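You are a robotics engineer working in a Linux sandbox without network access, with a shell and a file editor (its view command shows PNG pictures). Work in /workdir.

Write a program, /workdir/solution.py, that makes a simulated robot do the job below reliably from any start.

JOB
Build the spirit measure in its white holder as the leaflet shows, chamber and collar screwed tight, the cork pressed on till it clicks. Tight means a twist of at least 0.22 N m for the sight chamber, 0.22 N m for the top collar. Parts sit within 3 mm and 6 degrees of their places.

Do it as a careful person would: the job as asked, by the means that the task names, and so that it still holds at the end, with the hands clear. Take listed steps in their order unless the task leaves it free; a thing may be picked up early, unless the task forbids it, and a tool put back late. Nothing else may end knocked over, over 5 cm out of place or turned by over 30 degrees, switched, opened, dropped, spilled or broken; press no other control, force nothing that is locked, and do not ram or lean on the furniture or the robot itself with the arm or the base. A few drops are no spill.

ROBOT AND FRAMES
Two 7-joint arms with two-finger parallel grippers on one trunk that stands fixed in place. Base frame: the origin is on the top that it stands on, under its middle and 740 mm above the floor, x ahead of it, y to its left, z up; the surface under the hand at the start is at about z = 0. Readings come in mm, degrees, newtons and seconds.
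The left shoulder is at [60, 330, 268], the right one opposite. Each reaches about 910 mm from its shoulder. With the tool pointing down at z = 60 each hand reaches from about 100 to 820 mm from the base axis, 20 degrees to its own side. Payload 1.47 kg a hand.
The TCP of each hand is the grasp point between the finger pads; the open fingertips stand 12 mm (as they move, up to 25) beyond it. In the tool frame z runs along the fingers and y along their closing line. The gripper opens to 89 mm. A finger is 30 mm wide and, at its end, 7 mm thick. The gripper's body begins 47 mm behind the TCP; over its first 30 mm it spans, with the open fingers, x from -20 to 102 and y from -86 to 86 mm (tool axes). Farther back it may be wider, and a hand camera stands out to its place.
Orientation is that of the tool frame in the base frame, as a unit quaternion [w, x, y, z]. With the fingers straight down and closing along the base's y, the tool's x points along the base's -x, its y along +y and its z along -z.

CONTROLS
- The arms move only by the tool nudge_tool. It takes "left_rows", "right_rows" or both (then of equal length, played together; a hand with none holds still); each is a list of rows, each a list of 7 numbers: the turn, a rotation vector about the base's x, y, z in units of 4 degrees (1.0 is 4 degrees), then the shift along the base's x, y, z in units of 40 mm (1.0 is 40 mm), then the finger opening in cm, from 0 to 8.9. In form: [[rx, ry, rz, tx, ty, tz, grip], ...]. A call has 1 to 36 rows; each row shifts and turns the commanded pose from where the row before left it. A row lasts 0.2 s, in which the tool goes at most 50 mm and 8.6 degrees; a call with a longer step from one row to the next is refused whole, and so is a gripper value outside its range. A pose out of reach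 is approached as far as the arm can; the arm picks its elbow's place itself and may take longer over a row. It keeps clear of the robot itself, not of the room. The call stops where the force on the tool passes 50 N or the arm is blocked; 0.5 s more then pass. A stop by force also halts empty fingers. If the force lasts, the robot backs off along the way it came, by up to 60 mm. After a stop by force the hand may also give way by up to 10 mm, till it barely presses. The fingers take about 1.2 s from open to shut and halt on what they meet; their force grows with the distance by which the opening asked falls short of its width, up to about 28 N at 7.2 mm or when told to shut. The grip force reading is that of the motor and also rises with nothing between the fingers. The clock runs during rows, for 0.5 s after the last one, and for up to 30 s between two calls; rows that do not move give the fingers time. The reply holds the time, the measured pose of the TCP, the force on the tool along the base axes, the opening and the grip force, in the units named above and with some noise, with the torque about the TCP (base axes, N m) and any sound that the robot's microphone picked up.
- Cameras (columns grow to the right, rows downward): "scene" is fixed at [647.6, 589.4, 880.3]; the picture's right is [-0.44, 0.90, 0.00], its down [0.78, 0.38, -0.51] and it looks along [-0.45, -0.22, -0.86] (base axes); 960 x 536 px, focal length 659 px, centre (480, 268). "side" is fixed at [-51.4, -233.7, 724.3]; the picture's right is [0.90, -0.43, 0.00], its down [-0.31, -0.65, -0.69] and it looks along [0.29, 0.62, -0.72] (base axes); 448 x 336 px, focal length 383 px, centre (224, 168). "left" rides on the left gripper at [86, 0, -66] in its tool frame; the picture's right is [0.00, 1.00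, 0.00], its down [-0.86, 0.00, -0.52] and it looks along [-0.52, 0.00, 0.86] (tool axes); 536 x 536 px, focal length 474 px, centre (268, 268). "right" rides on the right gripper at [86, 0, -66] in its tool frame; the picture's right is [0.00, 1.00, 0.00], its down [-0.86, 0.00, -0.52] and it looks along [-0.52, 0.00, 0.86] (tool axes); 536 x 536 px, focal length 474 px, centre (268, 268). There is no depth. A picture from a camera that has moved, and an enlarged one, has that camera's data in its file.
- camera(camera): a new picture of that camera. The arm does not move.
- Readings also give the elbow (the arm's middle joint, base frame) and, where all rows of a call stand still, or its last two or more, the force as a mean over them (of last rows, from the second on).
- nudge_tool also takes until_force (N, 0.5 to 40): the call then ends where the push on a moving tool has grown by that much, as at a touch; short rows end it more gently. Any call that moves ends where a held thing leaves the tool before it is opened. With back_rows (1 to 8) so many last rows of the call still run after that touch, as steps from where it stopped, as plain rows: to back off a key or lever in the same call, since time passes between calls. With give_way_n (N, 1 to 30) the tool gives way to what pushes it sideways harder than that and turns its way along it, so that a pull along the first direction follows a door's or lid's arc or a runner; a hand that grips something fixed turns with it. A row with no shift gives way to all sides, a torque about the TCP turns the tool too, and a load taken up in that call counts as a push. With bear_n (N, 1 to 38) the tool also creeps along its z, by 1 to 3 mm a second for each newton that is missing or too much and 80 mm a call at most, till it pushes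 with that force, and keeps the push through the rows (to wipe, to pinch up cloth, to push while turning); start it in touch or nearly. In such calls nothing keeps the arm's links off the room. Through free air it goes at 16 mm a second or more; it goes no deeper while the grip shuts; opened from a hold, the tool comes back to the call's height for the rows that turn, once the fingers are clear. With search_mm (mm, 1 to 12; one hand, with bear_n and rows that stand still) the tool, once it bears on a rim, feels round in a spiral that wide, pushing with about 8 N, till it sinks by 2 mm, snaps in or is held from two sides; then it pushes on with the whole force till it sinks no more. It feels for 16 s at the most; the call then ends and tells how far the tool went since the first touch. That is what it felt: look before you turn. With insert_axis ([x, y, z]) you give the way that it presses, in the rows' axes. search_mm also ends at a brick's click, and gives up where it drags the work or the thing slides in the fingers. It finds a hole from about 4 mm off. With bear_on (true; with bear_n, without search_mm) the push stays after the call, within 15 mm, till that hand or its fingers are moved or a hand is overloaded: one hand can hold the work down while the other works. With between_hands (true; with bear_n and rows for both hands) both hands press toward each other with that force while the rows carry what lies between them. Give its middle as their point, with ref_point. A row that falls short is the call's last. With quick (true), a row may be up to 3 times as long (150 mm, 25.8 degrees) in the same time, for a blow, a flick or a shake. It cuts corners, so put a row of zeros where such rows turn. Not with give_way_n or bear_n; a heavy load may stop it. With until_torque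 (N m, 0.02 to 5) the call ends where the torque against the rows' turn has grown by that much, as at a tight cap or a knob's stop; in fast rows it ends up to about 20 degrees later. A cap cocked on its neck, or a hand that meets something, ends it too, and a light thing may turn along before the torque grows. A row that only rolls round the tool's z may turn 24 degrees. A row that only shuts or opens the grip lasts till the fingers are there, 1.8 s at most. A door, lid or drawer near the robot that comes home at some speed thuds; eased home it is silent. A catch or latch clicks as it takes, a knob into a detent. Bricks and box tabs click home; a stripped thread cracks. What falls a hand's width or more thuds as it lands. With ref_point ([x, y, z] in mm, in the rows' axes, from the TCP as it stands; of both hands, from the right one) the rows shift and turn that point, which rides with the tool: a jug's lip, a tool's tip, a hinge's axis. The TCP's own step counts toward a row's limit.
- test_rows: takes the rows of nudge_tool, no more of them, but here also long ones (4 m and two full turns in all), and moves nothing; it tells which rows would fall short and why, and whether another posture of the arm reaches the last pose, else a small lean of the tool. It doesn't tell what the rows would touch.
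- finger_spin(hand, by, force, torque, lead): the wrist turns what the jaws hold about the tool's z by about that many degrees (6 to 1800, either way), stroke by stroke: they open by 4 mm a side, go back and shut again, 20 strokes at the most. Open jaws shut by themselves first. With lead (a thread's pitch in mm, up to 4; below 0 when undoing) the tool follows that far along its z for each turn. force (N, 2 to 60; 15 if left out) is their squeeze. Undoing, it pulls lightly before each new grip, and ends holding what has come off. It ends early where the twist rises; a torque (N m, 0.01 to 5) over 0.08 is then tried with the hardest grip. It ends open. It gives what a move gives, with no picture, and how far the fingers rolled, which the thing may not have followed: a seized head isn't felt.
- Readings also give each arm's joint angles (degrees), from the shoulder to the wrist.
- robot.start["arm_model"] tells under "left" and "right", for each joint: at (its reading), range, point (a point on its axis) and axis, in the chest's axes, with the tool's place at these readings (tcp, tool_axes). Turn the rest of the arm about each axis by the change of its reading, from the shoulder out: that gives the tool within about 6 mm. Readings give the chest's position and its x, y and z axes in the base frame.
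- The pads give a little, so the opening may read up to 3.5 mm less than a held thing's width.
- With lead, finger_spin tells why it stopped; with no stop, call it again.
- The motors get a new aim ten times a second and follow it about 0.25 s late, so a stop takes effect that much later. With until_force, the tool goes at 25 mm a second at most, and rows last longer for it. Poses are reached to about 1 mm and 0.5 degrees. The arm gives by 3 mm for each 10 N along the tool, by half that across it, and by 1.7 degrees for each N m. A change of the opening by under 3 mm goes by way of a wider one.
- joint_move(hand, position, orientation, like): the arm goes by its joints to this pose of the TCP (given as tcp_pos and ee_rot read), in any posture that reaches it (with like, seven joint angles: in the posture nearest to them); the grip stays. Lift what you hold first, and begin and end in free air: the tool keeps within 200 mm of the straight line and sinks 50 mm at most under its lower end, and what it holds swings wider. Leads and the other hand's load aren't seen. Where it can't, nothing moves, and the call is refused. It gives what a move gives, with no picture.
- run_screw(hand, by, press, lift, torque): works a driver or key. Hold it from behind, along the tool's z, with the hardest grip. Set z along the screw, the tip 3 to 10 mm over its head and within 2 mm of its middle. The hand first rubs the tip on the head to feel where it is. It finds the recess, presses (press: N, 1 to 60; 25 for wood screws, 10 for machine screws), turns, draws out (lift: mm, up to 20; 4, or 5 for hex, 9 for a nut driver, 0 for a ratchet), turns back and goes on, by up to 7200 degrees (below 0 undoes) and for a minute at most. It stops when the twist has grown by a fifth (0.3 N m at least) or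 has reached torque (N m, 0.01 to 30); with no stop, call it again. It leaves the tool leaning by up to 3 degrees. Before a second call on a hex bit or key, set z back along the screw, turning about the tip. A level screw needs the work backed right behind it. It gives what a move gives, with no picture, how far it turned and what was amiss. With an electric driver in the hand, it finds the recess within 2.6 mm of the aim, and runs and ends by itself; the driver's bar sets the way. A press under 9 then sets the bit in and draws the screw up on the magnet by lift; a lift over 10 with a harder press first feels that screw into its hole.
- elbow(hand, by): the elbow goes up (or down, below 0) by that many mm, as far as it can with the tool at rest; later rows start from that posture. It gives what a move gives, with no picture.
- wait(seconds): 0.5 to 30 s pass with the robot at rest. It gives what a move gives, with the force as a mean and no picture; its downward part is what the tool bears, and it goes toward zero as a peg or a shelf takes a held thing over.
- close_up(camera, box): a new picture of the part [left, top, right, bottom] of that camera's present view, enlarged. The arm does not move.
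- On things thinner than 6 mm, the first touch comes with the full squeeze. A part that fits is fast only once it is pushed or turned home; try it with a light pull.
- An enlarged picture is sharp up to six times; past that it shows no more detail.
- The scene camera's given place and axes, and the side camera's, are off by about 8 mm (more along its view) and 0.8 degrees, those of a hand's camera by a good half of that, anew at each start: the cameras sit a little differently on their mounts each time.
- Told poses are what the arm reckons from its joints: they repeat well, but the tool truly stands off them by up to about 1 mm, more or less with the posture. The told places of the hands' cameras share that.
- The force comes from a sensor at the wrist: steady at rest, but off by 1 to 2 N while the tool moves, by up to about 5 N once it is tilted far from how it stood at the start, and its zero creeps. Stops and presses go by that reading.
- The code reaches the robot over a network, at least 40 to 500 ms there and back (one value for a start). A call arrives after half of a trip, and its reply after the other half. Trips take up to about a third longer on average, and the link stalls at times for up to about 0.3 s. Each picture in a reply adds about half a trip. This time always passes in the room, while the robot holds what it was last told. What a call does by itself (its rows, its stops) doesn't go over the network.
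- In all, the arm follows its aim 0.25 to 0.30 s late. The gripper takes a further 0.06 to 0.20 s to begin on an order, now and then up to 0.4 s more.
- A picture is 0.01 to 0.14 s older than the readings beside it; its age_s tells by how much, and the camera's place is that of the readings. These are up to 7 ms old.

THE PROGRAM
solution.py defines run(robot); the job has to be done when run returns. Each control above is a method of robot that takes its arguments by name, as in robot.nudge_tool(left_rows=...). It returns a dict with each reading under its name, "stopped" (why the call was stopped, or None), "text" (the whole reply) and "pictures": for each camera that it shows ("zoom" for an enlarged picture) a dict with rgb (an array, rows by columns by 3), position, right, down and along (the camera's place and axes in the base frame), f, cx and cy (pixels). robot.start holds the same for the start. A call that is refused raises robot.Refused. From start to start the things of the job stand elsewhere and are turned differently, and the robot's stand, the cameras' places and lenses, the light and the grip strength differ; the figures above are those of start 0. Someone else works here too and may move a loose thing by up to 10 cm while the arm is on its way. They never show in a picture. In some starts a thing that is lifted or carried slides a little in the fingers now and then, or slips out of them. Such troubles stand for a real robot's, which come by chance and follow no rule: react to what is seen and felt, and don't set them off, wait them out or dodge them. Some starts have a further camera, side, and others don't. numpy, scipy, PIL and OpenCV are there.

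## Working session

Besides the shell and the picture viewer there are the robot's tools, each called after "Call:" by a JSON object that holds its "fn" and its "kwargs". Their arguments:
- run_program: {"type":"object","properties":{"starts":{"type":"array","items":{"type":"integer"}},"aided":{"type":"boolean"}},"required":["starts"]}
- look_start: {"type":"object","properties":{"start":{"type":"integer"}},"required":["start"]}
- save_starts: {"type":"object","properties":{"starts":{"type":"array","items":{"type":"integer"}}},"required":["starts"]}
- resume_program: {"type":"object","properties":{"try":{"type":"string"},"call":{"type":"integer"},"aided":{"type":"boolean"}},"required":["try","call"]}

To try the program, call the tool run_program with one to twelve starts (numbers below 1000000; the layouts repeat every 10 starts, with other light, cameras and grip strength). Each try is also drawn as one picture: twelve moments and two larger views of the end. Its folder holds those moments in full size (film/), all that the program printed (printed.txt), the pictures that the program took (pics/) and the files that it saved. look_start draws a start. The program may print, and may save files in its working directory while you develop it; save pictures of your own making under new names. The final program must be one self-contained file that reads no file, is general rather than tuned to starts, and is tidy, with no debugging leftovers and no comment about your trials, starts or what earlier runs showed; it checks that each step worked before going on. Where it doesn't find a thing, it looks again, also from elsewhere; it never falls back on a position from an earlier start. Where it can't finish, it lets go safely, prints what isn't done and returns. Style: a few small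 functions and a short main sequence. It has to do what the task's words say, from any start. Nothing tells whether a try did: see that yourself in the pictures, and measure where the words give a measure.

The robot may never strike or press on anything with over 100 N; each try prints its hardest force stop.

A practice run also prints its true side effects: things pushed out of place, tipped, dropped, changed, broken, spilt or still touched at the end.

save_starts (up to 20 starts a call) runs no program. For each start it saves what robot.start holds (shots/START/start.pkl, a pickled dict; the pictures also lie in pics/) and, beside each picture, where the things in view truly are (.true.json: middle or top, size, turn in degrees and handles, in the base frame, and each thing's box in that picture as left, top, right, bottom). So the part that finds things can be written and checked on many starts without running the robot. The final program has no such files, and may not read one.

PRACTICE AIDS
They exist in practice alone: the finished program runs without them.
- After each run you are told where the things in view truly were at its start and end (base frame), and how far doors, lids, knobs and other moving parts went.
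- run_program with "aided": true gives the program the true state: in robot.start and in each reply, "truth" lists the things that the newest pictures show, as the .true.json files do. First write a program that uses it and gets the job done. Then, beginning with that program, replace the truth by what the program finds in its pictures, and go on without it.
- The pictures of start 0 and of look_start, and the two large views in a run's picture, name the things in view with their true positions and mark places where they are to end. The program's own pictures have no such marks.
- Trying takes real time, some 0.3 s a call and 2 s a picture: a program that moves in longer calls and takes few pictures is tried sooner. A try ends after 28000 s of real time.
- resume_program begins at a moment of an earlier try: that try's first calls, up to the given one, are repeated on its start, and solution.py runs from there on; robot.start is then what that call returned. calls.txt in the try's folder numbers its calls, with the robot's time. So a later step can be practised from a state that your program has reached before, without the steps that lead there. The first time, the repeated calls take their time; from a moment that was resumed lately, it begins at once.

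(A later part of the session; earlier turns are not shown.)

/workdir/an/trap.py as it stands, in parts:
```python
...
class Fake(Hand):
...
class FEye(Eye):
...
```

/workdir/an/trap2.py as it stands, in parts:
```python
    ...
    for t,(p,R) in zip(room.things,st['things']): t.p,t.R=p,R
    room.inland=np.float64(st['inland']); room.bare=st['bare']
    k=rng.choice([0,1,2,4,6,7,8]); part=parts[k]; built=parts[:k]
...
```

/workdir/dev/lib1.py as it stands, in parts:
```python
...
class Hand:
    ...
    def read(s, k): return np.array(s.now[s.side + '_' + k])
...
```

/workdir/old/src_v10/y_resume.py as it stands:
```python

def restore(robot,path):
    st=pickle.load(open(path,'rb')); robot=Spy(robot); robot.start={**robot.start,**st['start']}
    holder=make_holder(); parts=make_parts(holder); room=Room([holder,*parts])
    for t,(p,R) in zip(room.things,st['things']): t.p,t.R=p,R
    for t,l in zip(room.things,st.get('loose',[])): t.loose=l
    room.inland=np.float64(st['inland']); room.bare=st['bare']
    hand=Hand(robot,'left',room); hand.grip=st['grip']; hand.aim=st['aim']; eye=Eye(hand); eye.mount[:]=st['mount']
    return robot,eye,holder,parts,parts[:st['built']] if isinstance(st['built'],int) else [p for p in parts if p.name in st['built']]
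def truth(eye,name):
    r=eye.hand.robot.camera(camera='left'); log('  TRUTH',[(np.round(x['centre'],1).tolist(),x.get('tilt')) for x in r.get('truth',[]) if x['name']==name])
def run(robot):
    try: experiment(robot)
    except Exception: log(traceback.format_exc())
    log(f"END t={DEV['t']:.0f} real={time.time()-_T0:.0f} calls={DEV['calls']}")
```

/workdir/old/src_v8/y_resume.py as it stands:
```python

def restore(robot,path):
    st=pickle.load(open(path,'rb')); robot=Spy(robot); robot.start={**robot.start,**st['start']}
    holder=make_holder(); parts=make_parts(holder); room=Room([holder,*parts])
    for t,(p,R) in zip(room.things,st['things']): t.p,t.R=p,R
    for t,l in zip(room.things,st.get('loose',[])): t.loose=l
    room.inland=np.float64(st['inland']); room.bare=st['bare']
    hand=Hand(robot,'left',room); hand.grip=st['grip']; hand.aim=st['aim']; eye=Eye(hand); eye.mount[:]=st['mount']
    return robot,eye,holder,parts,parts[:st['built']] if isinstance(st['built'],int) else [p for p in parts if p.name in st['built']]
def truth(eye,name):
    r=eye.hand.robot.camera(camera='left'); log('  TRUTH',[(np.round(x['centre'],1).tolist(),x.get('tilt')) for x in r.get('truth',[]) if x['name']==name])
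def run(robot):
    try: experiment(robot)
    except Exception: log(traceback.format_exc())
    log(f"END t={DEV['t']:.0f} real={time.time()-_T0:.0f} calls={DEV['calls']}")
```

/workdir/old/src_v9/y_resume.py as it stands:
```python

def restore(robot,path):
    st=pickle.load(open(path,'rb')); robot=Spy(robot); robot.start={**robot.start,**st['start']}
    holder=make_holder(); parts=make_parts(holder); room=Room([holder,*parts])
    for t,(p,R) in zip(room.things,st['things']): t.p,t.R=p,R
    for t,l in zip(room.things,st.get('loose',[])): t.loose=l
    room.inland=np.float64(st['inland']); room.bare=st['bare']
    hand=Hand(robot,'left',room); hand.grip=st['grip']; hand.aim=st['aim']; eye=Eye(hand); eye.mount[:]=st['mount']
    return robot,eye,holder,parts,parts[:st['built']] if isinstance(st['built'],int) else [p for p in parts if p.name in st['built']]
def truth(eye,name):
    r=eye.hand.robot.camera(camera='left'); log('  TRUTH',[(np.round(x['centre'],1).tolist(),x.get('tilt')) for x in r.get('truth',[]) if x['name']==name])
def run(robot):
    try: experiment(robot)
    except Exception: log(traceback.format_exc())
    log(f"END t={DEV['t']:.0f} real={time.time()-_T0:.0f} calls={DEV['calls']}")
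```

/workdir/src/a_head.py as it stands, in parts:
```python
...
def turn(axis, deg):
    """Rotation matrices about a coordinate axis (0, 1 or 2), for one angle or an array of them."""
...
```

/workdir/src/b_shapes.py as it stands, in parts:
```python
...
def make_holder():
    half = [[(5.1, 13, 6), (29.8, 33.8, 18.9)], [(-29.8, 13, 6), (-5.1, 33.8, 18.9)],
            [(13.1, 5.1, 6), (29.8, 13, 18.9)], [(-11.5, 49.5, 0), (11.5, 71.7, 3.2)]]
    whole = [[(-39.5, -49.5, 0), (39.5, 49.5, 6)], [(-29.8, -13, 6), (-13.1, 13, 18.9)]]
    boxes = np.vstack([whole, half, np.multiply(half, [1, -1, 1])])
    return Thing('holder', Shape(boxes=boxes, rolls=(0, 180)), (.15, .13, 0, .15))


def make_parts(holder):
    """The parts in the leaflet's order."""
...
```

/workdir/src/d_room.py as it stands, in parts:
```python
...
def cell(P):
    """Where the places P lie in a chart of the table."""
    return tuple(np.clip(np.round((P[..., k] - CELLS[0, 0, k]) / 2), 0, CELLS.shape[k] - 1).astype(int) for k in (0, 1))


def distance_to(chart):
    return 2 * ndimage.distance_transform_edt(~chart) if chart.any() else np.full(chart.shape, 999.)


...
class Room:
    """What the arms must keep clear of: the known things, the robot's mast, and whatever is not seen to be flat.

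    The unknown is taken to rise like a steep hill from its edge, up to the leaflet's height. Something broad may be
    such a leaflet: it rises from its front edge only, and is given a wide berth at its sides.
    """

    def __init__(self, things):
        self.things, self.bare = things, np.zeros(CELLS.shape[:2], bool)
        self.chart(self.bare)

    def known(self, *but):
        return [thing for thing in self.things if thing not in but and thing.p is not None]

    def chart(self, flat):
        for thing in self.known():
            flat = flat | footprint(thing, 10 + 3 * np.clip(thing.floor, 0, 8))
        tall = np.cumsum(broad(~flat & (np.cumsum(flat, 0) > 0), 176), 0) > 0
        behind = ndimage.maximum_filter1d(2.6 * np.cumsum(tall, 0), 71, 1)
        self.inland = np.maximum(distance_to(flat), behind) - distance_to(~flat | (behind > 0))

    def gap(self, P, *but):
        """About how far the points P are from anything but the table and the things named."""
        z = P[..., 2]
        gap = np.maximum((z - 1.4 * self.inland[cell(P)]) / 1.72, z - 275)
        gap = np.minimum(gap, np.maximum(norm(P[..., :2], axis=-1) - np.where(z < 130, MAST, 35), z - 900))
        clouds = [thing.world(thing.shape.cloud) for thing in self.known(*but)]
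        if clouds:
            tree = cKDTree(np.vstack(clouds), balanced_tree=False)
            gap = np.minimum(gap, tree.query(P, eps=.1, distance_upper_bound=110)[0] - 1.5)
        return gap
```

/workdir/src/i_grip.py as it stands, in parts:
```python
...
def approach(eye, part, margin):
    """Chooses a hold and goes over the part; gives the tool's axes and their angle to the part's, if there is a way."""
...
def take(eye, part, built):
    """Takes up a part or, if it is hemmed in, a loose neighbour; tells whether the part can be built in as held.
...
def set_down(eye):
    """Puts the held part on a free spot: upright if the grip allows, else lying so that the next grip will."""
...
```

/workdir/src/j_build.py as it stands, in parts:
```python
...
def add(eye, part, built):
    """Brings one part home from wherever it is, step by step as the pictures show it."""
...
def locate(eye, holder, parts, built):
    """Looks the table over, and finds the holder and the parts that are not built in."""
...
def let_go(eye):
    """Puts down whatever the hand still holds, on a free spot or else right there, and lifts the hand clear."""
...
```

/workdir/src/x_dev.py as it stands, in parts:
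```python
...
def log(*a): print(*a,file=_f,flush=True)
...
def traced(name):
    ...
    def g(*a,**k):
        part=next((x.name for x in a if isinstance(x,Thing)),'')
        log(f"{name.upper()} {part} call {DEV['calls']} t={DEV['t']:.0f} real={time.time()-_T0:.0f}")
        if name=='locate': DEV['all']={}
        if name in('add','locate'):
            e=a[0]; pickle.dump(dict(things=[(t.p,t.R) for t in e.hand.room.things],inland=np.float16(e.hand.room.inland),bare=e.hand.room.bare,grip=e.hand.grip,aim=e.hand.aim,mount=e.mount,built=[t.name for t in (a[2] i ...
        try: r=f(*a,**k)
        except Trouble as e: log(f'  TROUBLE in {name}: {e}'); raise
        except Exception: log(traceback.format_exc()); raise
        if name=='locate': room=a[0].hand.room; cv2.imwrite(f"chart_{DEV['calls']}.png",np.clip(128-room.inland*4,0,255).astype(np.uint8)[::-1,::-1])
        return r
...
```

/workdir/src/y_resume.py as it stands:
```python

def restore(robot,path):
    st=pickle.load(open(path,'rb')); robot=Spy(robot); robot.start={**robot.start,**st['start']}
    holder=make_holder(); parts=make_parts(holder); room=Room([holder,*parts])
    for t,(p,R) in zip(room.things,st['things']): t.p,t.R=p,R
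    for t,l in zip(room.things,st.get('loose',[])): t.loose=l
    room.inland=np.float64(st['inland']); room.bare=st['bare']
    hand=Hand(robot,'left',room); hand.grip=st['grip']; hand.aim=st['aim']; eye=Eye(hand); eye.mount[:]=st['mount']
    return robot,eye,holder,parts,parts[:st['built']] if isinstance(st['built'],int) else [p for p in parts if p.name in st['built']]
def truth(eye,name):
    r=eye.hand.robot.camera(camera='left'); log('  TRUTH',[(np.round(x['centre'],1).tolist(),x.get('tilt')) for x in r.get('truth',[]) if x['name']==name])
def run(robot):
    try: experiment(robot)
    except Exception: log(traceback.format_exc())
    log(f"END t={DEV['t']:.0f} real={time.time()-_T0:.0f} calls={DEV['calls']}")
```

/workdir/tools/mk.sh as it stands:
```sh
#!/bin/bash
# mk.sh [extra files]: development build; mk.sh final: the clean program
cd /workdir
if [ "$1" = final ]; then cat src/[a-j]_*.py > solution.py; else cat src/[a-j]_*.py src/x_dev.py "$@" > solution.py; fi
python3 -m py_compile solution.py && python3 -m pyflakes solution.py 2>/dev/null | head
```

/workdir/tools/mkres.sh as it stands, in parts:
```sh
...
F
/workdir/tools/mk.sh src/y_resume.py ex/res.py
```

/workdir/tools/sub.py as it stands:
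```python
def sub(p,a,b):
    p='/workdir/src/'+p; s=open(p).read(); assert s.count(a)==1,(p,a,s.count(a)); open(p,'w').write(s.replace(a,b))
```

View /tmp/a.png

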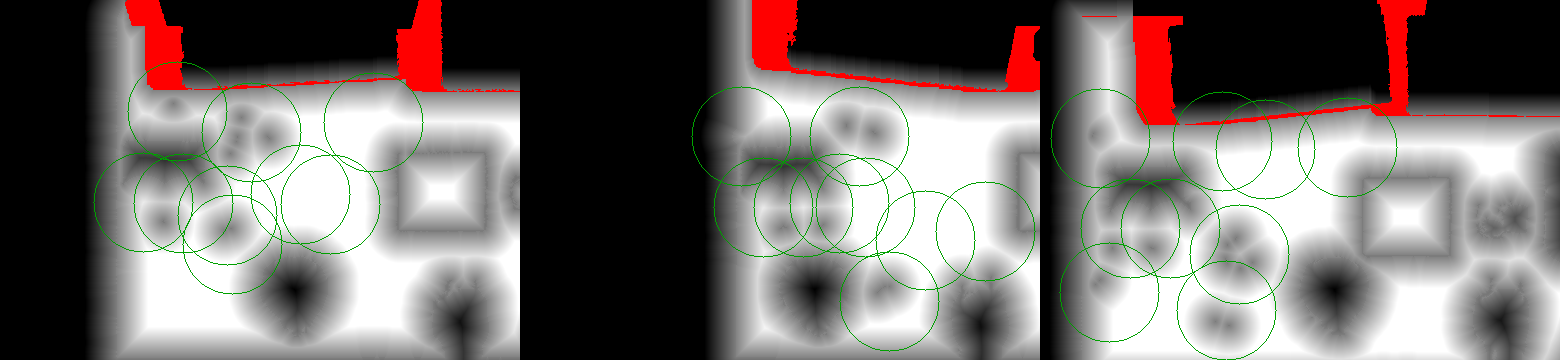

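```bash
cd /workdir; python3 - <<'F'
exec(open('tools/sub.py').read())
sub('d_room.py','''    such a leaflet: it rises from its front edge only, and is given a wide berth at its sides.
''','''    such a leaflet: it rises from its front edge only, and its sides are walls.
''')
sub('d_room.py','''        self.inland = np.maximum(distance_to(flat), behind) - distance_to(~flat | (behind > 0))
''','''        self.inland = np.maximum(distance_to(flat), behind) - distance_to(~flat | (behind > 0))
        self.beside = distance_to(~flat | tall) - distance_to(flat & ~tall)
''')
sub('d_room.py','''        z = P[..., 2]
        gap = np.maximum((z - 1.4 * self.inland[cell(P)]) / 1.72, z - 275)
''','''        z, at = P[..., 2], cell(P)
        gap = np.max([(z - 1.4 * self.inland[at]) / 1.72, .8 * self.beside[at], z - 275], 0)
''')
sub('x_dev.py',"inland=np.float16(e.hand.room.inland),","inland=np.float16(e.hand.room.inland),beside=np.float16(e.hand.room.beside),")
sub('y_resume.py',"room.bare=st['bare']","room.bare=st['bare']; room.beside=np.float64(st.get('beside',room.inland*0-999))")
F
sed -i "s/room.inland=np.float64(st\['inland'\]); room.bare=st\['bare'\]/room.bare=st['bare']; room.chart(st['bare']|(st['inland']<0))/" an/trap2.py
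cat > /tmp/g.py <<'F'
exec(open('/workdir/an/trap.py').read().split('rng=')[0])
import re
def load(run):
    global st
    call=re.findall(r'^ADD valve body call (\d+)',open(f'/workdir/runs/{run}/log.txt',errors='ignore').read(),re.M)[0]
    st=pickle.load(open(f'/workdir/runs/{run}/state_{call}.pkl','rb'))
    holder=make_holder(); parts=make_parts(holder); room=Room([holder,*parts])
    for t,(p,R) in zip(room.things,st['things']): t.p,t.R=p,R
    room.bare=st['bare']; room.chart(st['bare']|(st['inland']<0)); return holder,parts,room
import json,glob
ims=[]
for run in ['066_start240','060_start221','061_start232','066_start243','066_start244','066_start245','066_start246','060_start227','066_start248','060_start229']:
    holder,parts,room=load(run); g=np.clip(128+room.beside*3,0,255).astype(np.uint8); im=np.dstack([g,g,g]); im[(room.beside<=0)]=(60,60,60)
    sv=pickle.load(open(sorted(glob.glob(f'/workdir/runs/{run}/survey_*.pkl'))[0],'rb'))
    for x in sv['truth']:
        if 'leaflet' in x['name']:
            if not ims: print(x)
            s=np.array(x['size']); Q=turn(2,x['yaw'] if 'yaw' in x else x['turn']); P=np.array(x['centre'])+(np.array([[1,1,0],[1,-1,0],[-1,-1,0],[-1,1,0]])*s/2)@Q.T
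            c=cell(P); cv2.polylines(im,[np.c_[c[1],c[0]].astype(np.int32)],True,(0,0,255),1)
    ims.append(im[::-1,::-1][20:220,100:700])
cv2.imwrite('/tmp/a.png',np.vstack([np.hstack(ims[i:i+2]) for i in range(0,10,2)]))
for p in ([473,598,0],[480,594,0],[500,602,0],[494,605,0],[489,617,0]):
    holder,parts,room=load('061_start232'); part=parts[1]; part.p=np.array(p,float); h=Fake(room); eye=FEye(h)
    way=approach(eye,part,1); print(p,room.beside[cell(part.p)],way and way[1],h.q)
F
OMP_NUM_THREADS=1 python3 /tmp/g.py
```

```text
{'name': 'measure leaflet', 'centre': [611.0, 313.0, 133.0], 'size': [420.0, 193.0, 265.0], 'yaw': -89.0, 'tilt': 0, 'foot_top_z': [0.0, 265.0]}
{'name': 'shaker leaflet', 'centre': [559.0, -230.0, 133.0], 'size': [420.0, 193.0, 265.0], 'yaw': -90.0, 'tilt': 0, 'foot_top_z': [0.0, 265.0]}
[473, 598, 0] 44.0 0 [-33.  11.  -0. 120.   0.  48.  87.]
[480, 594, 0] 40.0 0 [-28.  12.  -4. 120.   1.  48.  87.]
[500, 602, 0] 44.0 10 [-41.  20.   6. 107.   7.  59.  51.]
[494, 605, 0] 46.389654018972806 10 [-44.  20.   9. 108.   6.  58.  51.]
[489, 617, 0] 59.22837157984339 0 [-33.  16.  -1. 115.   0.  50. 131.]
```

View /tmp/a.png

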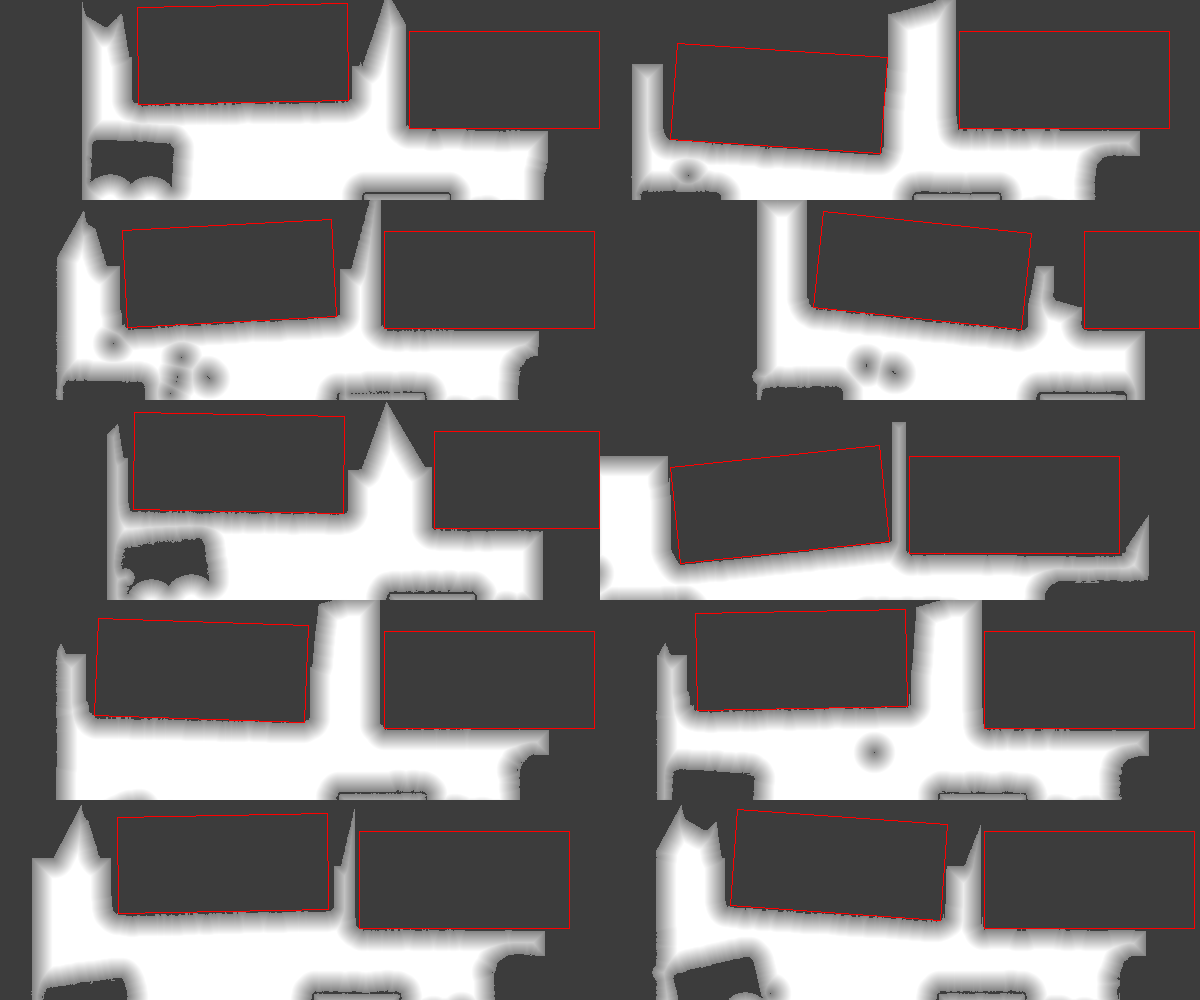

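```bash
cd /workdir; c=$(grep -a "^ADD spring" runs/061_start232/log.txt | head -1 | awk '{print $4}'); echo $c; cat > ex/res.py <<F
def experiment(robot):
    global free_spot
    robot,eye,holder,parts,built=restore(robot,'/workdir/runs/061_start232/state_$c.pkl'); room=eye.hand.room; room.chart(room.bare|(room.inland<0))
    keep=free_spot; free_spot=lambda hand: np.array([500.,600,0])
    take(eye,parts[1],built); set_down(eye); free_spot=keep; parts[1].p=None
    for k in range(3):
        try:
            eye.hand.whim=k; locate(eye,holder,parts,built); add(eye,parts[1],built); return
        except Trouble as why:
            print('Setback:',why); let_go(eye)
F
tools/mk.sh src/y_resume.py ex/res.py; cat ex/inject.py
```

```text
108
_put=put_on; INJ={}
def put_on(eye,part,built):
    hand=eye.hand
    if not INJ:
        rng=INJ['rng']=np.random.default_rng(int(abs(hand.robot.start['pictures']['scene']['position'][0])*1000))
        names=[t.name for t in hand.room.things[1:]]; INJ['left']=set(rng.choice(names,4,replace=False)); log('INJECT plan',INJ['left'])
    for x in DEV['all'].values():
        if x['name']=='drying board': INJ['board']=x
    if part.name in INJ['left']:
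        INJ['left'].discard(part.name); rng=INJ['rng']; top=max(t.top for t in [part.base,*built])
        if 'board' in INJ and rng.random()<P_BOARD:
            foot=np.r_[np.array(INJ['board']['centre'][:2])+rng.uniform(-55,55,2),rng.uniform(60,100)]; mode='board'
        else:
            s=rng.uniform(.1,.85); foot=part.p*(1-s)+np.r_[part.base.p[:2],top+30]*s; mode=f'path {s:.2f}'
        try: hand.go([onto(hand,foot,y) for y in range(0,360,15)],0,1,part)
        except NoWay: log('INJECT no way'); return _put(eye,part,built)
        g=hand.grip; Q=spin(hand.R[:,1]*rng.uniform(-25,25)); hand.glide(hand.aim[0],Q@hand.aim[1])
        log('INJECT',part.name,mode,part.p); hand.jaws(part.hold.opening+8); hand.jaws(g)
        raise Trouble(f'INJECTED drop of {part.name} {mode}')
    return _put(eye,part,built)
P_BOARD=.1
```

Call:
{"fn": "resume_program", "kwargs": {"try": "061_start232", "call": 108, "aided": true}}

```text
start 232: the program ran to its end; ended at 598 s after 147 calls; force stops 0; side effects: none; picture: runs/067_start232/film.png
truly, at the start (base frame, mm): valve body middle [369.0, 421.0, 30.0], turned 53.0 degrees; valve spring middle [417.0, 565.0, 13.0], turned 12.0 degrees; plunger middle [209.0, 464.0, 25.0], turned 100.0 degrees; chamber seal middle [235.0, 632.0, 21.0], turned -1.0 degrees; chamber seal middle [234.0, 552.0, 21.0], turned -1.0 degrees; size ring middle [151.0, 455.0, 6.0], turned 135.0 degrees; sight chamber middle [395.0, 173.0, 34.0], turned 94.0 degrees; top collar middle [252.0, 317.0, 27.0], turned 144.0 degrees; bottle cork middle [232.0, 257.0, 13.0], turned -166.0 degrees; shaker leaflet middle [559.0, -180.0, 133.0], turned -90.0 degrees; linen organiser middle [152.0, 910.0, 18.0], turned -180.0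 degrees; small shaker middle [250.0, -153.0, 68.0], turned -90.0 degrees; shaker mat middle [255.0, 35.0, 3.0], turned -90.0 degrees; drying board middle [274.0, 591.0, 16.0], turned -91.0 degrees; divider middle [380.0, 745.0, 34.0], turned 180.0 degrees; measure leaflet middle [572.0, 340.0, 133.0], turned -87.0 degrees
truly, at the end (base frame, mm): valve body middle [312.0, 401.0, 36.0], turned -90.0 degrees; valve spring middle [306.0, 401.0, 65.0], turned 149.0 degrees; plunger middle [209.0, 464.0, 25.0], turned 100.0 degrees; chamber seal middle [235.0, 632.0, 21.0], turned -1.0 degrees; chamber seal middle [234.0, 552.0, 21.0], turned -1.0 degrees; size ring middle [151.0, 455.0, 6.0], turned 135.0 degrees; sight chamber middle [395.0, 173.0, 34.0], turned 94.0 degrees; top collar middle [252.0, 317.0, 27.0], turned 144.0 degrees; bottle cork middle [232.0, 257.0, 13.0], turned -166.0 degrees; drying board middle [274.0, 591.0, 16.0], turned -91.0 degrees; measure leaflet middle [572.0, 340.0, 133.0], turned -87.0 degrees; grip block middle [335.0, -380.0, 61.0], turned -90.0 degrees; divider middle [380.0, 745.0, 34.0], turned 180.0 degrees; mixing ball middle [335.0, -458.0, 26.0], turned 0.0 degrees; divider rest middle [380.0, 745.0, 10.0], turned 180.0 degrees; shaker mat middle [255.0, 35.0, 3.0], turned -90.0 degrees
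Setback: the spring is no longer where it was
```

```bash
cd /workdir; grep -aE "^[A-Z]|TROUBLE|stopped|FIT pick|Error" runs/067_start232/log.txt | cut -c1-170 | head -30
```

```text
TAKE spring call 0 t=0 real=125
PICK spring call 4 t=278 real=133
  FIT pick spring v1 m=0.59 p=[416.7 564.6   0.5] d=[ 0.6 -0.3  0.5] lean=0.0 yaw=29 ERR=[-0.3 -0.4  0.5] tilt=0
SET_DOWN  call 12 t=291 real=148
    #21 310s nudge 3 p=[500.2 599.6  43.6] lean=10 yaw=90 gap=15.3 g=13.5 F=[-0.1  0.3  0.2]  stopped in row 8 (left hand): the force on the tool changed by as much as wa
LOCATE holder call 23 t=313 real=169
REVIEW spring call 55 t=358 real=204
ADD spring call 66 t=406 real=271
TAKE spring call 66 t=406 real=271
PICK spring call 72 t=428 real=279
  FIT pick spring v10 m=0.03 p=[500.6 601.2  -0. ] d=[ 0.2  0.8 -0. ] lean=0.0 yaw=144 ERR=[ 49.6 -15.8  -0. ] tilt=0
  TROUBLE in pick: the spring is no longer where it was
  TROUBLE in take: the spring is no longer where it was
  TROUBLE in add: the spring is no longer where it was
LET_GO  call 74 t=432 real=282
LOCATE holder call 75 t=434 real=283
REVIEW spring call 107 t=476 real=315
ADD spring call 124 t=549 real=406
TAKE spring call 124 t=549 real=406
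PICK spring call 127 t=566 real=414
  FIT pick spring v21 m=0.61 p=[450.1 616.1   0.4] d=[ 0.  -0.6  0.4] lean=0.0 yaw=147 ERR=[-0.9 -0.9  0.4] tilt=0
PUT_ON spring call 135 t=579 real=424
    #144 594s nudge 4 p=[306.5 400.5  94.4] lean=0 yaw=-15 gap=15.6 g=13.5 F=[ 0.3  0.4 -0.2]  stopped in row 13 (left hand): the force on the tool changed by as much as 
END t=597 real=443 calls=147
```

```bash
cd /workdir; cp -r src old/src_v11; tools/mk.sh ex/inject.py
```

```text
(no output)
```

Call:
{"fn": "run_program", "kwargs": {"starts": [250,251,254,255,258,257], "aided": true}}

```text
start 250: the program ran to its end; ended at 2406 s after 1064 calls; force stops 0; side effects: none; picture: runs/068_start250/film.png
truly, at the start (base frame, mm): valve body middle [121.0, 202.0, 30.0], turned -70.0 degrees; valve spring middle [196.0, 595.0, 13.0], turned -118.0 degrees; plunger middle [147.0, 558.0, 25.0], turned 119.0 degrees; chamber seal middle [318.0, 580.0, 21.0], turned -3.0 degrees; chamber seal middle [314.0, 500.0, 21.0], turned -3.0 degrees; size ring middle [389.0, 370.0, 6.0], turned -146.0 degrees; sight chamber middle [221.0, 296.0, 34.0], turned -58.0 degrees; top collar middle [97.0, 79.0, 27.0], turned 56.0 degrees; bottle cork middle [216.0, 356.0, 13.0], turned -73.0 degrees; shaker leaflet middle [559.0, -230.0, 133.0], turned -90.0 degrees; shaker mat middle [255.0, -15.0, 3.0], turned -90.0 degrees; drying board middle [356.0, 537.0, 16.0], turned -93.0 degrees; small shaker middle [250.0, -203.0, 68.0], turned -90.0 degrees; measure leaflet middle [611.0, 313.0, 133.0], turned -89.0 degrees; divider middle [380.0, 695.0, 34.0], turned 180.0 degrees; divider rest middle [380.0, 695.0, 10.0], turned 180.0 degrees
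truly, at the end (base frame, mm): valve body middle [311.0, 350.0, 36.0], turned -89.0 degrees; valve spring middle [305.0, 350.0, 65.0], turned -177.0 degrees; plunger middle [305.0, 350.0, 83.0], turned -168.0 degrees; chamber seal middle [306.0, 351.0, 49.0], turned -48.0 degrees; chamber seal middle [305.0, 350.0, 105.0], turned -60.0 degrees; size ring middle [368.0, 351.0, 22.0], turned 91.0 degrees; sight chamber middle [305.0, 350.0, 86.0], turned -32.0 degrees; top collar middle [305.0, 350.0, 135.0], turned 30.0 degrees; bottle cork middle [216.0, 356.0, 13.0], turned -73.0 degrees; measure leaflet middle [611.0, 313.0, 133.0], turned -89.0 degrees; drying board middle [356.0, 537.0, 16.0], turned -93.0 degrees; grip block middle [335.0, -430.0, 61.0], turned -90.0 degrees; mixing ball middle [335.0, -508.0, 26.0], turned 0.0 degrees; divider middle [380.0, 695.0, 34.0], turned 180.0 degrees; divider rest middle [380.0, 695.0, 10.0], turned 180.0 degrees; straw cup middle [513.0, 700.0, 35.0], turned 0.0 degrees
Setback: INJECTED drop of plunger path 0.83
Setback: INJECTED drop of upper seal path 0.54
Setback: INJECTED drop of top collar path 0.24
Setback: INJECTED drop of size ring path 0.33
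Setback: the size ring was not found
Setback: the size ring was not found
Setback: the size ring was not found
Setback: the size ring was not found
Not done: size ring, cork
t=2406 real=2790 calls=1064

start 251: the program ran to its end; ended at 1945 s after 992 calls; force stops 0; side effects: none; picture: runs/068_start251/film.png
truly, at the start (base frame, mm): valve body middle [99.0, 578.0, 30.0], turned -36.0 degrees; valve spring middle [357.0, 609.0, 13.0], turned -84.0 degrees; plunger middle [362.0, 548.0, 25.0], turned 141.0 degrees; chamber seal middle [214.0, 677.0, 21.0], turned 0.0 degrees; chamber seal middle [214.0, 597.0, 21.0], turned 0.0 degrees; size ring middle [192.0, 466.0, 6.0], turned 9.0 degrees; sight chamber middle [308.0, 305.0, 34.0], turned -45.0 degrees; top collar middle [228.0, 280.0, 27.0], turned 27.0 degrees; bottle cork middle [336.0, 214.0, 13.0], turned -36.0 degrees; shaker leaflet middle [559.0, -130.0, 133.0], turned -90.0 degrees; small shaker middle [250.0, -103.0, 68.0], turned -90.0 degrees; shaker mat middle [255.0, 85.0, 3.0], turned -90.0 degrees; drying board middle [254.0, 637.0, 16.0], turned -90.0 degrees; linen organiser middle [152.0, 960.0, 18.0], turned -180.0 degrees; neck seal middle [335.0, -252.0, 9.0], turned 0.0 degrees; grip block middle [335.0, -330.0, 61.0], turned -90.0 degrees
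truly, at the end (base frame, mm): valve body middle [312.0, 450.0, 36.0], turned -89.0 degrees; valve spring middle [305.0, 451.0, 65.0], turned 57.0 degrees; plunger middle [305.0, 451.0, 83.0], turned -169.0 degrees; chamber seal middle [305.0, 450.0, 49.0], turned 45.0 degrees; chamber seal middle [306.0, 450.0, 105.0], turned 171.0 degrees; size ring middle [304.0, 450.0, 134.0], turned -26.0 degrees; sight chamber middle [305.0, 450.0, 86.0], turned 5.0 degrees; top collar middle [305.0, 450.0, 135.0], turned -102.0 degrees; bottle cork middle [305.0, 450.0, 153.0], turned 9.0 degrees; measure leaflet middle [523.0, 442.0, 133.0], turned -94.0 degrees; drying board middle [254.0, 635.0, 16.0], turned -91.0 degrees; grip block middle [335.0, -330.0, 61.0], turned -90.0 degrees; mixing ball middle [335.0, -408.0, 26.0], turned 0.0 degrees; divider middle [380.0, 795.0, 34.0], turned 180.0 degrees; shaker tray middle [285.0, -330.0, 7.0], turned -90.0 degrees; divider rest middle [380.0, 795.0, 10.0], turned 180.0 degrees
Setback: INJECTED drop of spring board
Setback: something is in the way of the fingers at the spring
Setback: something is in the way of the fingers at the spring
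Setback: something is in the way of the fingers at the spring
Setback: the sight chamber is no longer where it was
Setback: INJECTED drop of upper seal path 0.66
Setback: something is in the way of the fingers at the upper seal
Setback: the upper seal is not seen in the fingers
Setback: INJECTED drop of top collar path 0.68
Setback: INJECTED drop of size ring path 0.14
Setback: the size ring is not in the fingers
t=1945 real=2168 calls=992

start 254: the program ran to its end; ended at 2271 s after 696 calls; force stops 0; side effects: none; picture: runs/068_start254/film.png
truly, at the start (base frame, mm): valve body middle [94.0, 223.0, 30.0], turned 82.0 degrees; valve spring middle [225.0, 561.0, 13.0], turned -162.0 degrees; plunger middle [364.0, 549.0, 25.0], turned -43.0 degrees; chamber seal middle [306.0, 497.0, 21.0], turned 8.0 degrees; chamber seal middle [318.0, 418.0, 21.0], turned 8.0 degrees; size ring middle [425.0, 280.0, 6.0], turned 66.0 degrees; sight chamber middle [368.0, 191.0, 34.0], turned 141.0 degrees; top collar middle [249.0, 122.0, 27.0], turned 150.0 degrees; bottle cork middle [208.0, 301.0, 13.0], turned -6.0 degrees; linen organiser middle [152.0, 810.0, 18.0], turned -180.0 degrees; measure leaflet middle [593.0, 321.0, 133.0], turned -91.0 degrees; shaker mat middle [255.0, -65.0, 3.0], turned -90.0 degrees; shaker leaflet middle [559.0, -280.0, 133.0], turned -90.0 degrees; divider middle [380.0, 645.0, 34.0], turned 180.0 degrees; divider rest middle [380.0, 645.0, 10.0], turned 180.0 degrees; small shaker middle [250.0, -253.0, 68.0], turned -90.0 degrees
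truly, at the end (base frame, mm): valve body middle [267.0, 314.0, 21.0], turned 81.0 degrees; valve spring middle [225.0, 561.0, 13.0], turned -162.0 degrees; plunger middle [364.0, 549.0, 25.0], turned -43.0 degrees; chamber seal middle [306.0, 497.0, 21.0], turned 8.0 degrees; chamber seal middle [318.0, 418.0, 21.0], turned 8.0 degrees; size ring middle [425.0, 280.0, 6.0], turned 66.0 degrees; sight chamber middle [368.0, 191.0, 34.0], turned 141.0 degrees; top collar middle [249.0, 122.0, 27.0], turned 150.0 degrees; bottle cork middle [206.0, 302.0, 13.0], turned -6.0 degrees; drying board middle [352.0, 463.0, 16.0], turned -82.0 degrees; measure leaflet middle [593.0, 321.0, 133.0], turned -91.0 degrees; grip block middle [335.0, -480.0, 61.0], turned -90.0 degrees; mixing ball middle [335.0, -558.0, 26.0], turned 0.0 degrees; divider middle [380.0, 645.0, 34.0], turned 180.0 degrees; shaker tray middle [285.0, -480.0, 7.0], turned -90.0 degrees; divider rest middle [380.0, 645.0, 10.0], turned 180.0 degrees
Setback: INJECTED drop of valve body path 0.51
Setback: the valve body was not found
Setback: the valve body was not found
Setback: the valve body was not found
Setback: the valve body was not found
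Not done: valve body, spring, plunger, lower seal, sight chamber, upper seal, top collar, size ring, cork
t=2271 real=3647 calls=696

start 255: the program ran to its end; ended at 1326 s after 610 calls; force stops 0; side effects: none; picture: runs/068_start255/film.png
truly, at the start (base frame, mm): valve body middle [137.0, 519.0, 30.0], turned -98.0 degrees; valve spring middle [363.0, 798.0, 13.0], turned 42.0 degrees; plunger middle [356.0, 554.0, 25.0], turned -173.0 degrees; chamber seal middle [182.0, 737.0, 21.0], turned 1.0 degrees; chamber seal middle [183.0, 658.0, 21.0], turned 1.0 degrees; size ring middle [55.0, 780.0, 6.0], turned 16.0 degrees; sight chamber middle [341.0, 468.0, 34.0], turned -158.0 degrees; top collar middle [17.0, 547.0, 27.0], turned -166.0 degrees; bottle cork middle [344.0, 303.0, 13.0], turned -99.0 degrees; shaker leaflet middle [509.0, -30.0, 133.0], turned -90.0 degrees; small shaker middle [200.0, -3.0, 68.0], turned -90.0 degrees; drying board middle [222.0, 698.0, 16.0], turned -89.0 degrees; neck seal middle [285.0, -152.0, 9.0], turned 0.0 degrees; shaker mat middle [205.0, 185.0, 3.0], turned -90.0 degrees; grip block middle [285.0, -230.0, 61.0], turned -90.0 degrees; divider middle [330.0, 895.0, 34.0], turned 180.0 degrees
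truly, at the end (base frame, mm): valve body middle [262.0, 550.0, 36.0], turned -89.0 degrees; valve spring middle [255.0, 550.0, 65.0], turned 26.0 degrees; plunger middle [255.0, 551.0, 83.0], turned -159.0 degrees; chamber seal middle [255.0, 550.0, 49.0], turned 57.0 degrees; chamber seal middle [256.0, 550.0, 105.0], turned -26.0 degrees; size ring middle [256.0, 549.0, 134.0], turned -114.0 degrees; sight chamber middle [255.0, 550.0, 86.0], turned -92.0 degrees; top collar middle [255.0, 550.0, 135.0], turned 127.0 degrees; bottle cork middle [255.0, 550.0, 153.0], turned -54.0 degrees; drying board middle [222.0, 698.0, 16.0], turned -89.0 degrees; measure leaflet middle [510.0, 439.0, 133.0], turned -84.0 degrees; divider middle [330.0, 895.0, 34.0], turned 180.0 degrees; mixing ball middle [285.0, -308.0, 26.0], turned 0.0 degrees; divider rest middle [330.0, 895.0, 10.0], turned 180.0 degrees; grip block middle [285.0, -230.0, 61.0], turned -90.0 degrees
Setback: INJECTED drop of lower seal path 0.19
Setback: INJECTED drop of sight chamber board
Setback: INJECTED drop of upper seal path 0.37
Setback: INJECTED drop of size ring board
t=1326 real=1401 calls=610

start 258: the program ran to its end; ended at 1690 s after 762 calls; force stops 0; side effects: none; picture: runs/068_start258/film.png
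truly, at the start (base frame, mm): valve body middle [115.0, 614.0, 30.0], turned 0.0 degrees; valve spring middle [96.0, 419.0, 13.0], turned 78.0 degrees; plunger middle [141.0, 491.0, 25.0], turned -172.0 degrees; chamber seal middle [225.0, 653.0, 21.0], turned 8.0 degrees; chamber seal middle [236.0, 574.0, 21.0], turned 8.0 degrees; size ring middle [437.0, 436.0, 6.0], turned 60.0 degrees; sight chamber middle [248.0, 317.0, 34.0], turned -178.0 degrees; top collar middle [181.0, 345.0, 27.0], turned 107.0 degrees; bottle cork middle [395.0, 325.0, 13.0], turned -6.0 degrees; shaker mat middle [255.0, 85.0, 3.0], turned -90.0 degrees; small shaker middle [250.0, -103.0, 68.0], turned -90.0 degrees; linen organiser middle [152.0, 960.0, 18.0], turned -180.0 degrees; drying board middle [270.0, 619.0, 16.0], turned -82.0 degrees; shaker leaflet middle [559.0, -130.0, 133.0], turned -90.0 degrees; divider middle [380.0, 795.0, 34.0], turned 180.0 degrees; divider rest middle [380.0, 795.0, 10.0], turned 180.0 degrees
truly, at the end (base frame, mm): valve body middle [312.0, 450.0, 36.0], turned -89.0 degrees; chamber seal middle [305.0, 450.0, 105.0], turned 35.0 degrees; chamber seal middle [306.0, 450.0, 49.0], turned 41.0 degrees; size ring middle [305.0, 450.0, 134.0], turned 46.0 degrees; sight chamber middle [305.0, 450.0, 86.0], turned 156.0 degrees; top collar middle [305.0, 450.0, 135.0], turned 84.0 degrees; bottle cork middle [305.0, 450.0, 153.0], turned -72.0 degrees; drying board middle [270.0, 619.0, 16.0], turned -82.0 degrees; measure leaflet middle [592.0, 353.0, 133.0], turned -89.0 degrees; grip block middle [335.0, -330.0, 61.0], turned -90.0 degrees; mixing ball middle [335.0, -408.0, 26.0], turned 0.0 degrees; divider middle [380.0, 795.0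, 34.0], turned 180.0 degrees; shaker tray middle [285.0, -330.0, 7.0], turned -90.0 degrees; divider rest middle [380.0, 795.0, 10.0], turned 180.0 degrees
Setback: INJECTED drop of valve body path 0.55
Setback: the valve body is no longer where it was
Setback: the valve body is no longer where it was
Setback: INJECTED drop of plunger path 0.26
Setback: INJECTED drop of upper seal path 0.12
Setback: INJECTED drop of cork path 0.78
t=1690 real=1853 calls=762

start 257: the program ran to its end; ended at 2496 s after 1168 calls; force stops 0; side effects: none; picture: runs/068_start257/film.png
truly, at the start (base frame, mm): valve body middle [233.0, 292.0, 30.0], turned 52.0 degrees; valve spring middle [240.0, 416.0, 7.0], turned -90.0 degrees; plunger middle [141.0, 580.0, 25.0], turned -48.0 degrees; chamber seal middle [256.0, 618.0, 21.0], turned -4.0 degrees; chamber seal middle [251.0, 538.0, 21.0], turned -4.0 degrees; size ring middle [381.0, 249.0, 6.0], turned -134.0 degrees; sight chamber middle [430.0, 426.0, 34.0], turned -102.0 degrees; top collar middle [415.0, 336.0, 27.0], turned 47.0 degrees; bottle cork middle [180.0, 213.0, 13.0], turned 12.0 degrees; measure leaflet middle [599.0, 396.0, 133.0], turned -89.0 degrees; drying board middle [293.0, 576.0, 16.0], turned -94.0 degrees; shaker leaflet middle [559.0, -180.0, 133.0], turned -90.0 degrees; divider middle [380.0, 745.0, 34.0], turned 180.0 degrees; shaker mat middle [255.0, 35.0, 3.0], turned -90.0 degrees; small shaker middle [250.0, -153.0, 68.0], turned -90.0 degrees; divider rest middle [380.0, 745.0, 10.0], turned 180.0 degrees
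truly, at the end (base frame, mm): valve body middle [312.0, 399.0, 36.0], turned -90.0 degrees; valve spring middle [306.0, 399.0, 65.0], turned 49.0 degrees; plunger middle [307.0, 400.0, 83.0], turned -124.0 degrees; chamber seal middle [306.0, 399.0, 49.0], turned -40.0 degrees; chamber seal middle [249.0, 537.0, 21.0], turned -12.0 degrees; size ring middle [381.0, 249.0, 6.0], turned -134.0 degrees; sight chamber middle [292.0, 550.0, 29.0], turned -15.0 degrees; top collar middle [415.0, 336.0, 27.0], turned 47.0 degrees; bottle cork middle [180.0, 213.0, 13.0], turned 12.0 degrees; drying board middle [293.0, 576.0, 16.0], turned -94.0 degrees; divider middle [380.0, 745.0, 34.0], turned 180.0 degrees; divider rest middle [380.0, 745.0, 10.0], turned 180.0 degrees; grip block middle [335.0, -380.0, 61.0], turned -90.0 degrees; mixing ball middle [335.0, -458.0, 26.0], turned 0.0 degrees; straw cup middle [513.0, 750.0, 35.0], turned 0.0 degrees; shaker tray middle [285.0, -380.0, 7.0], turned -90.0 degrees
Setback: INJECTED drop of spring path 0.39
Setback: the spring is not in the fingers
Setback: INJECTED drop of plunger path 0.13
Setback: INJECTED drop of lower seal path 0.13
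Setback: INJECTED drop of sight chamber board
Setback: the sight chamber was not found
Setback: the sight chamber was not found
Setback: the sight chamber was not found
Setback: the sight chamber was not found
Not done: sight chamber, upper seal, top collar, size ring, cork
t=2496 real=2904 calls=1168
```

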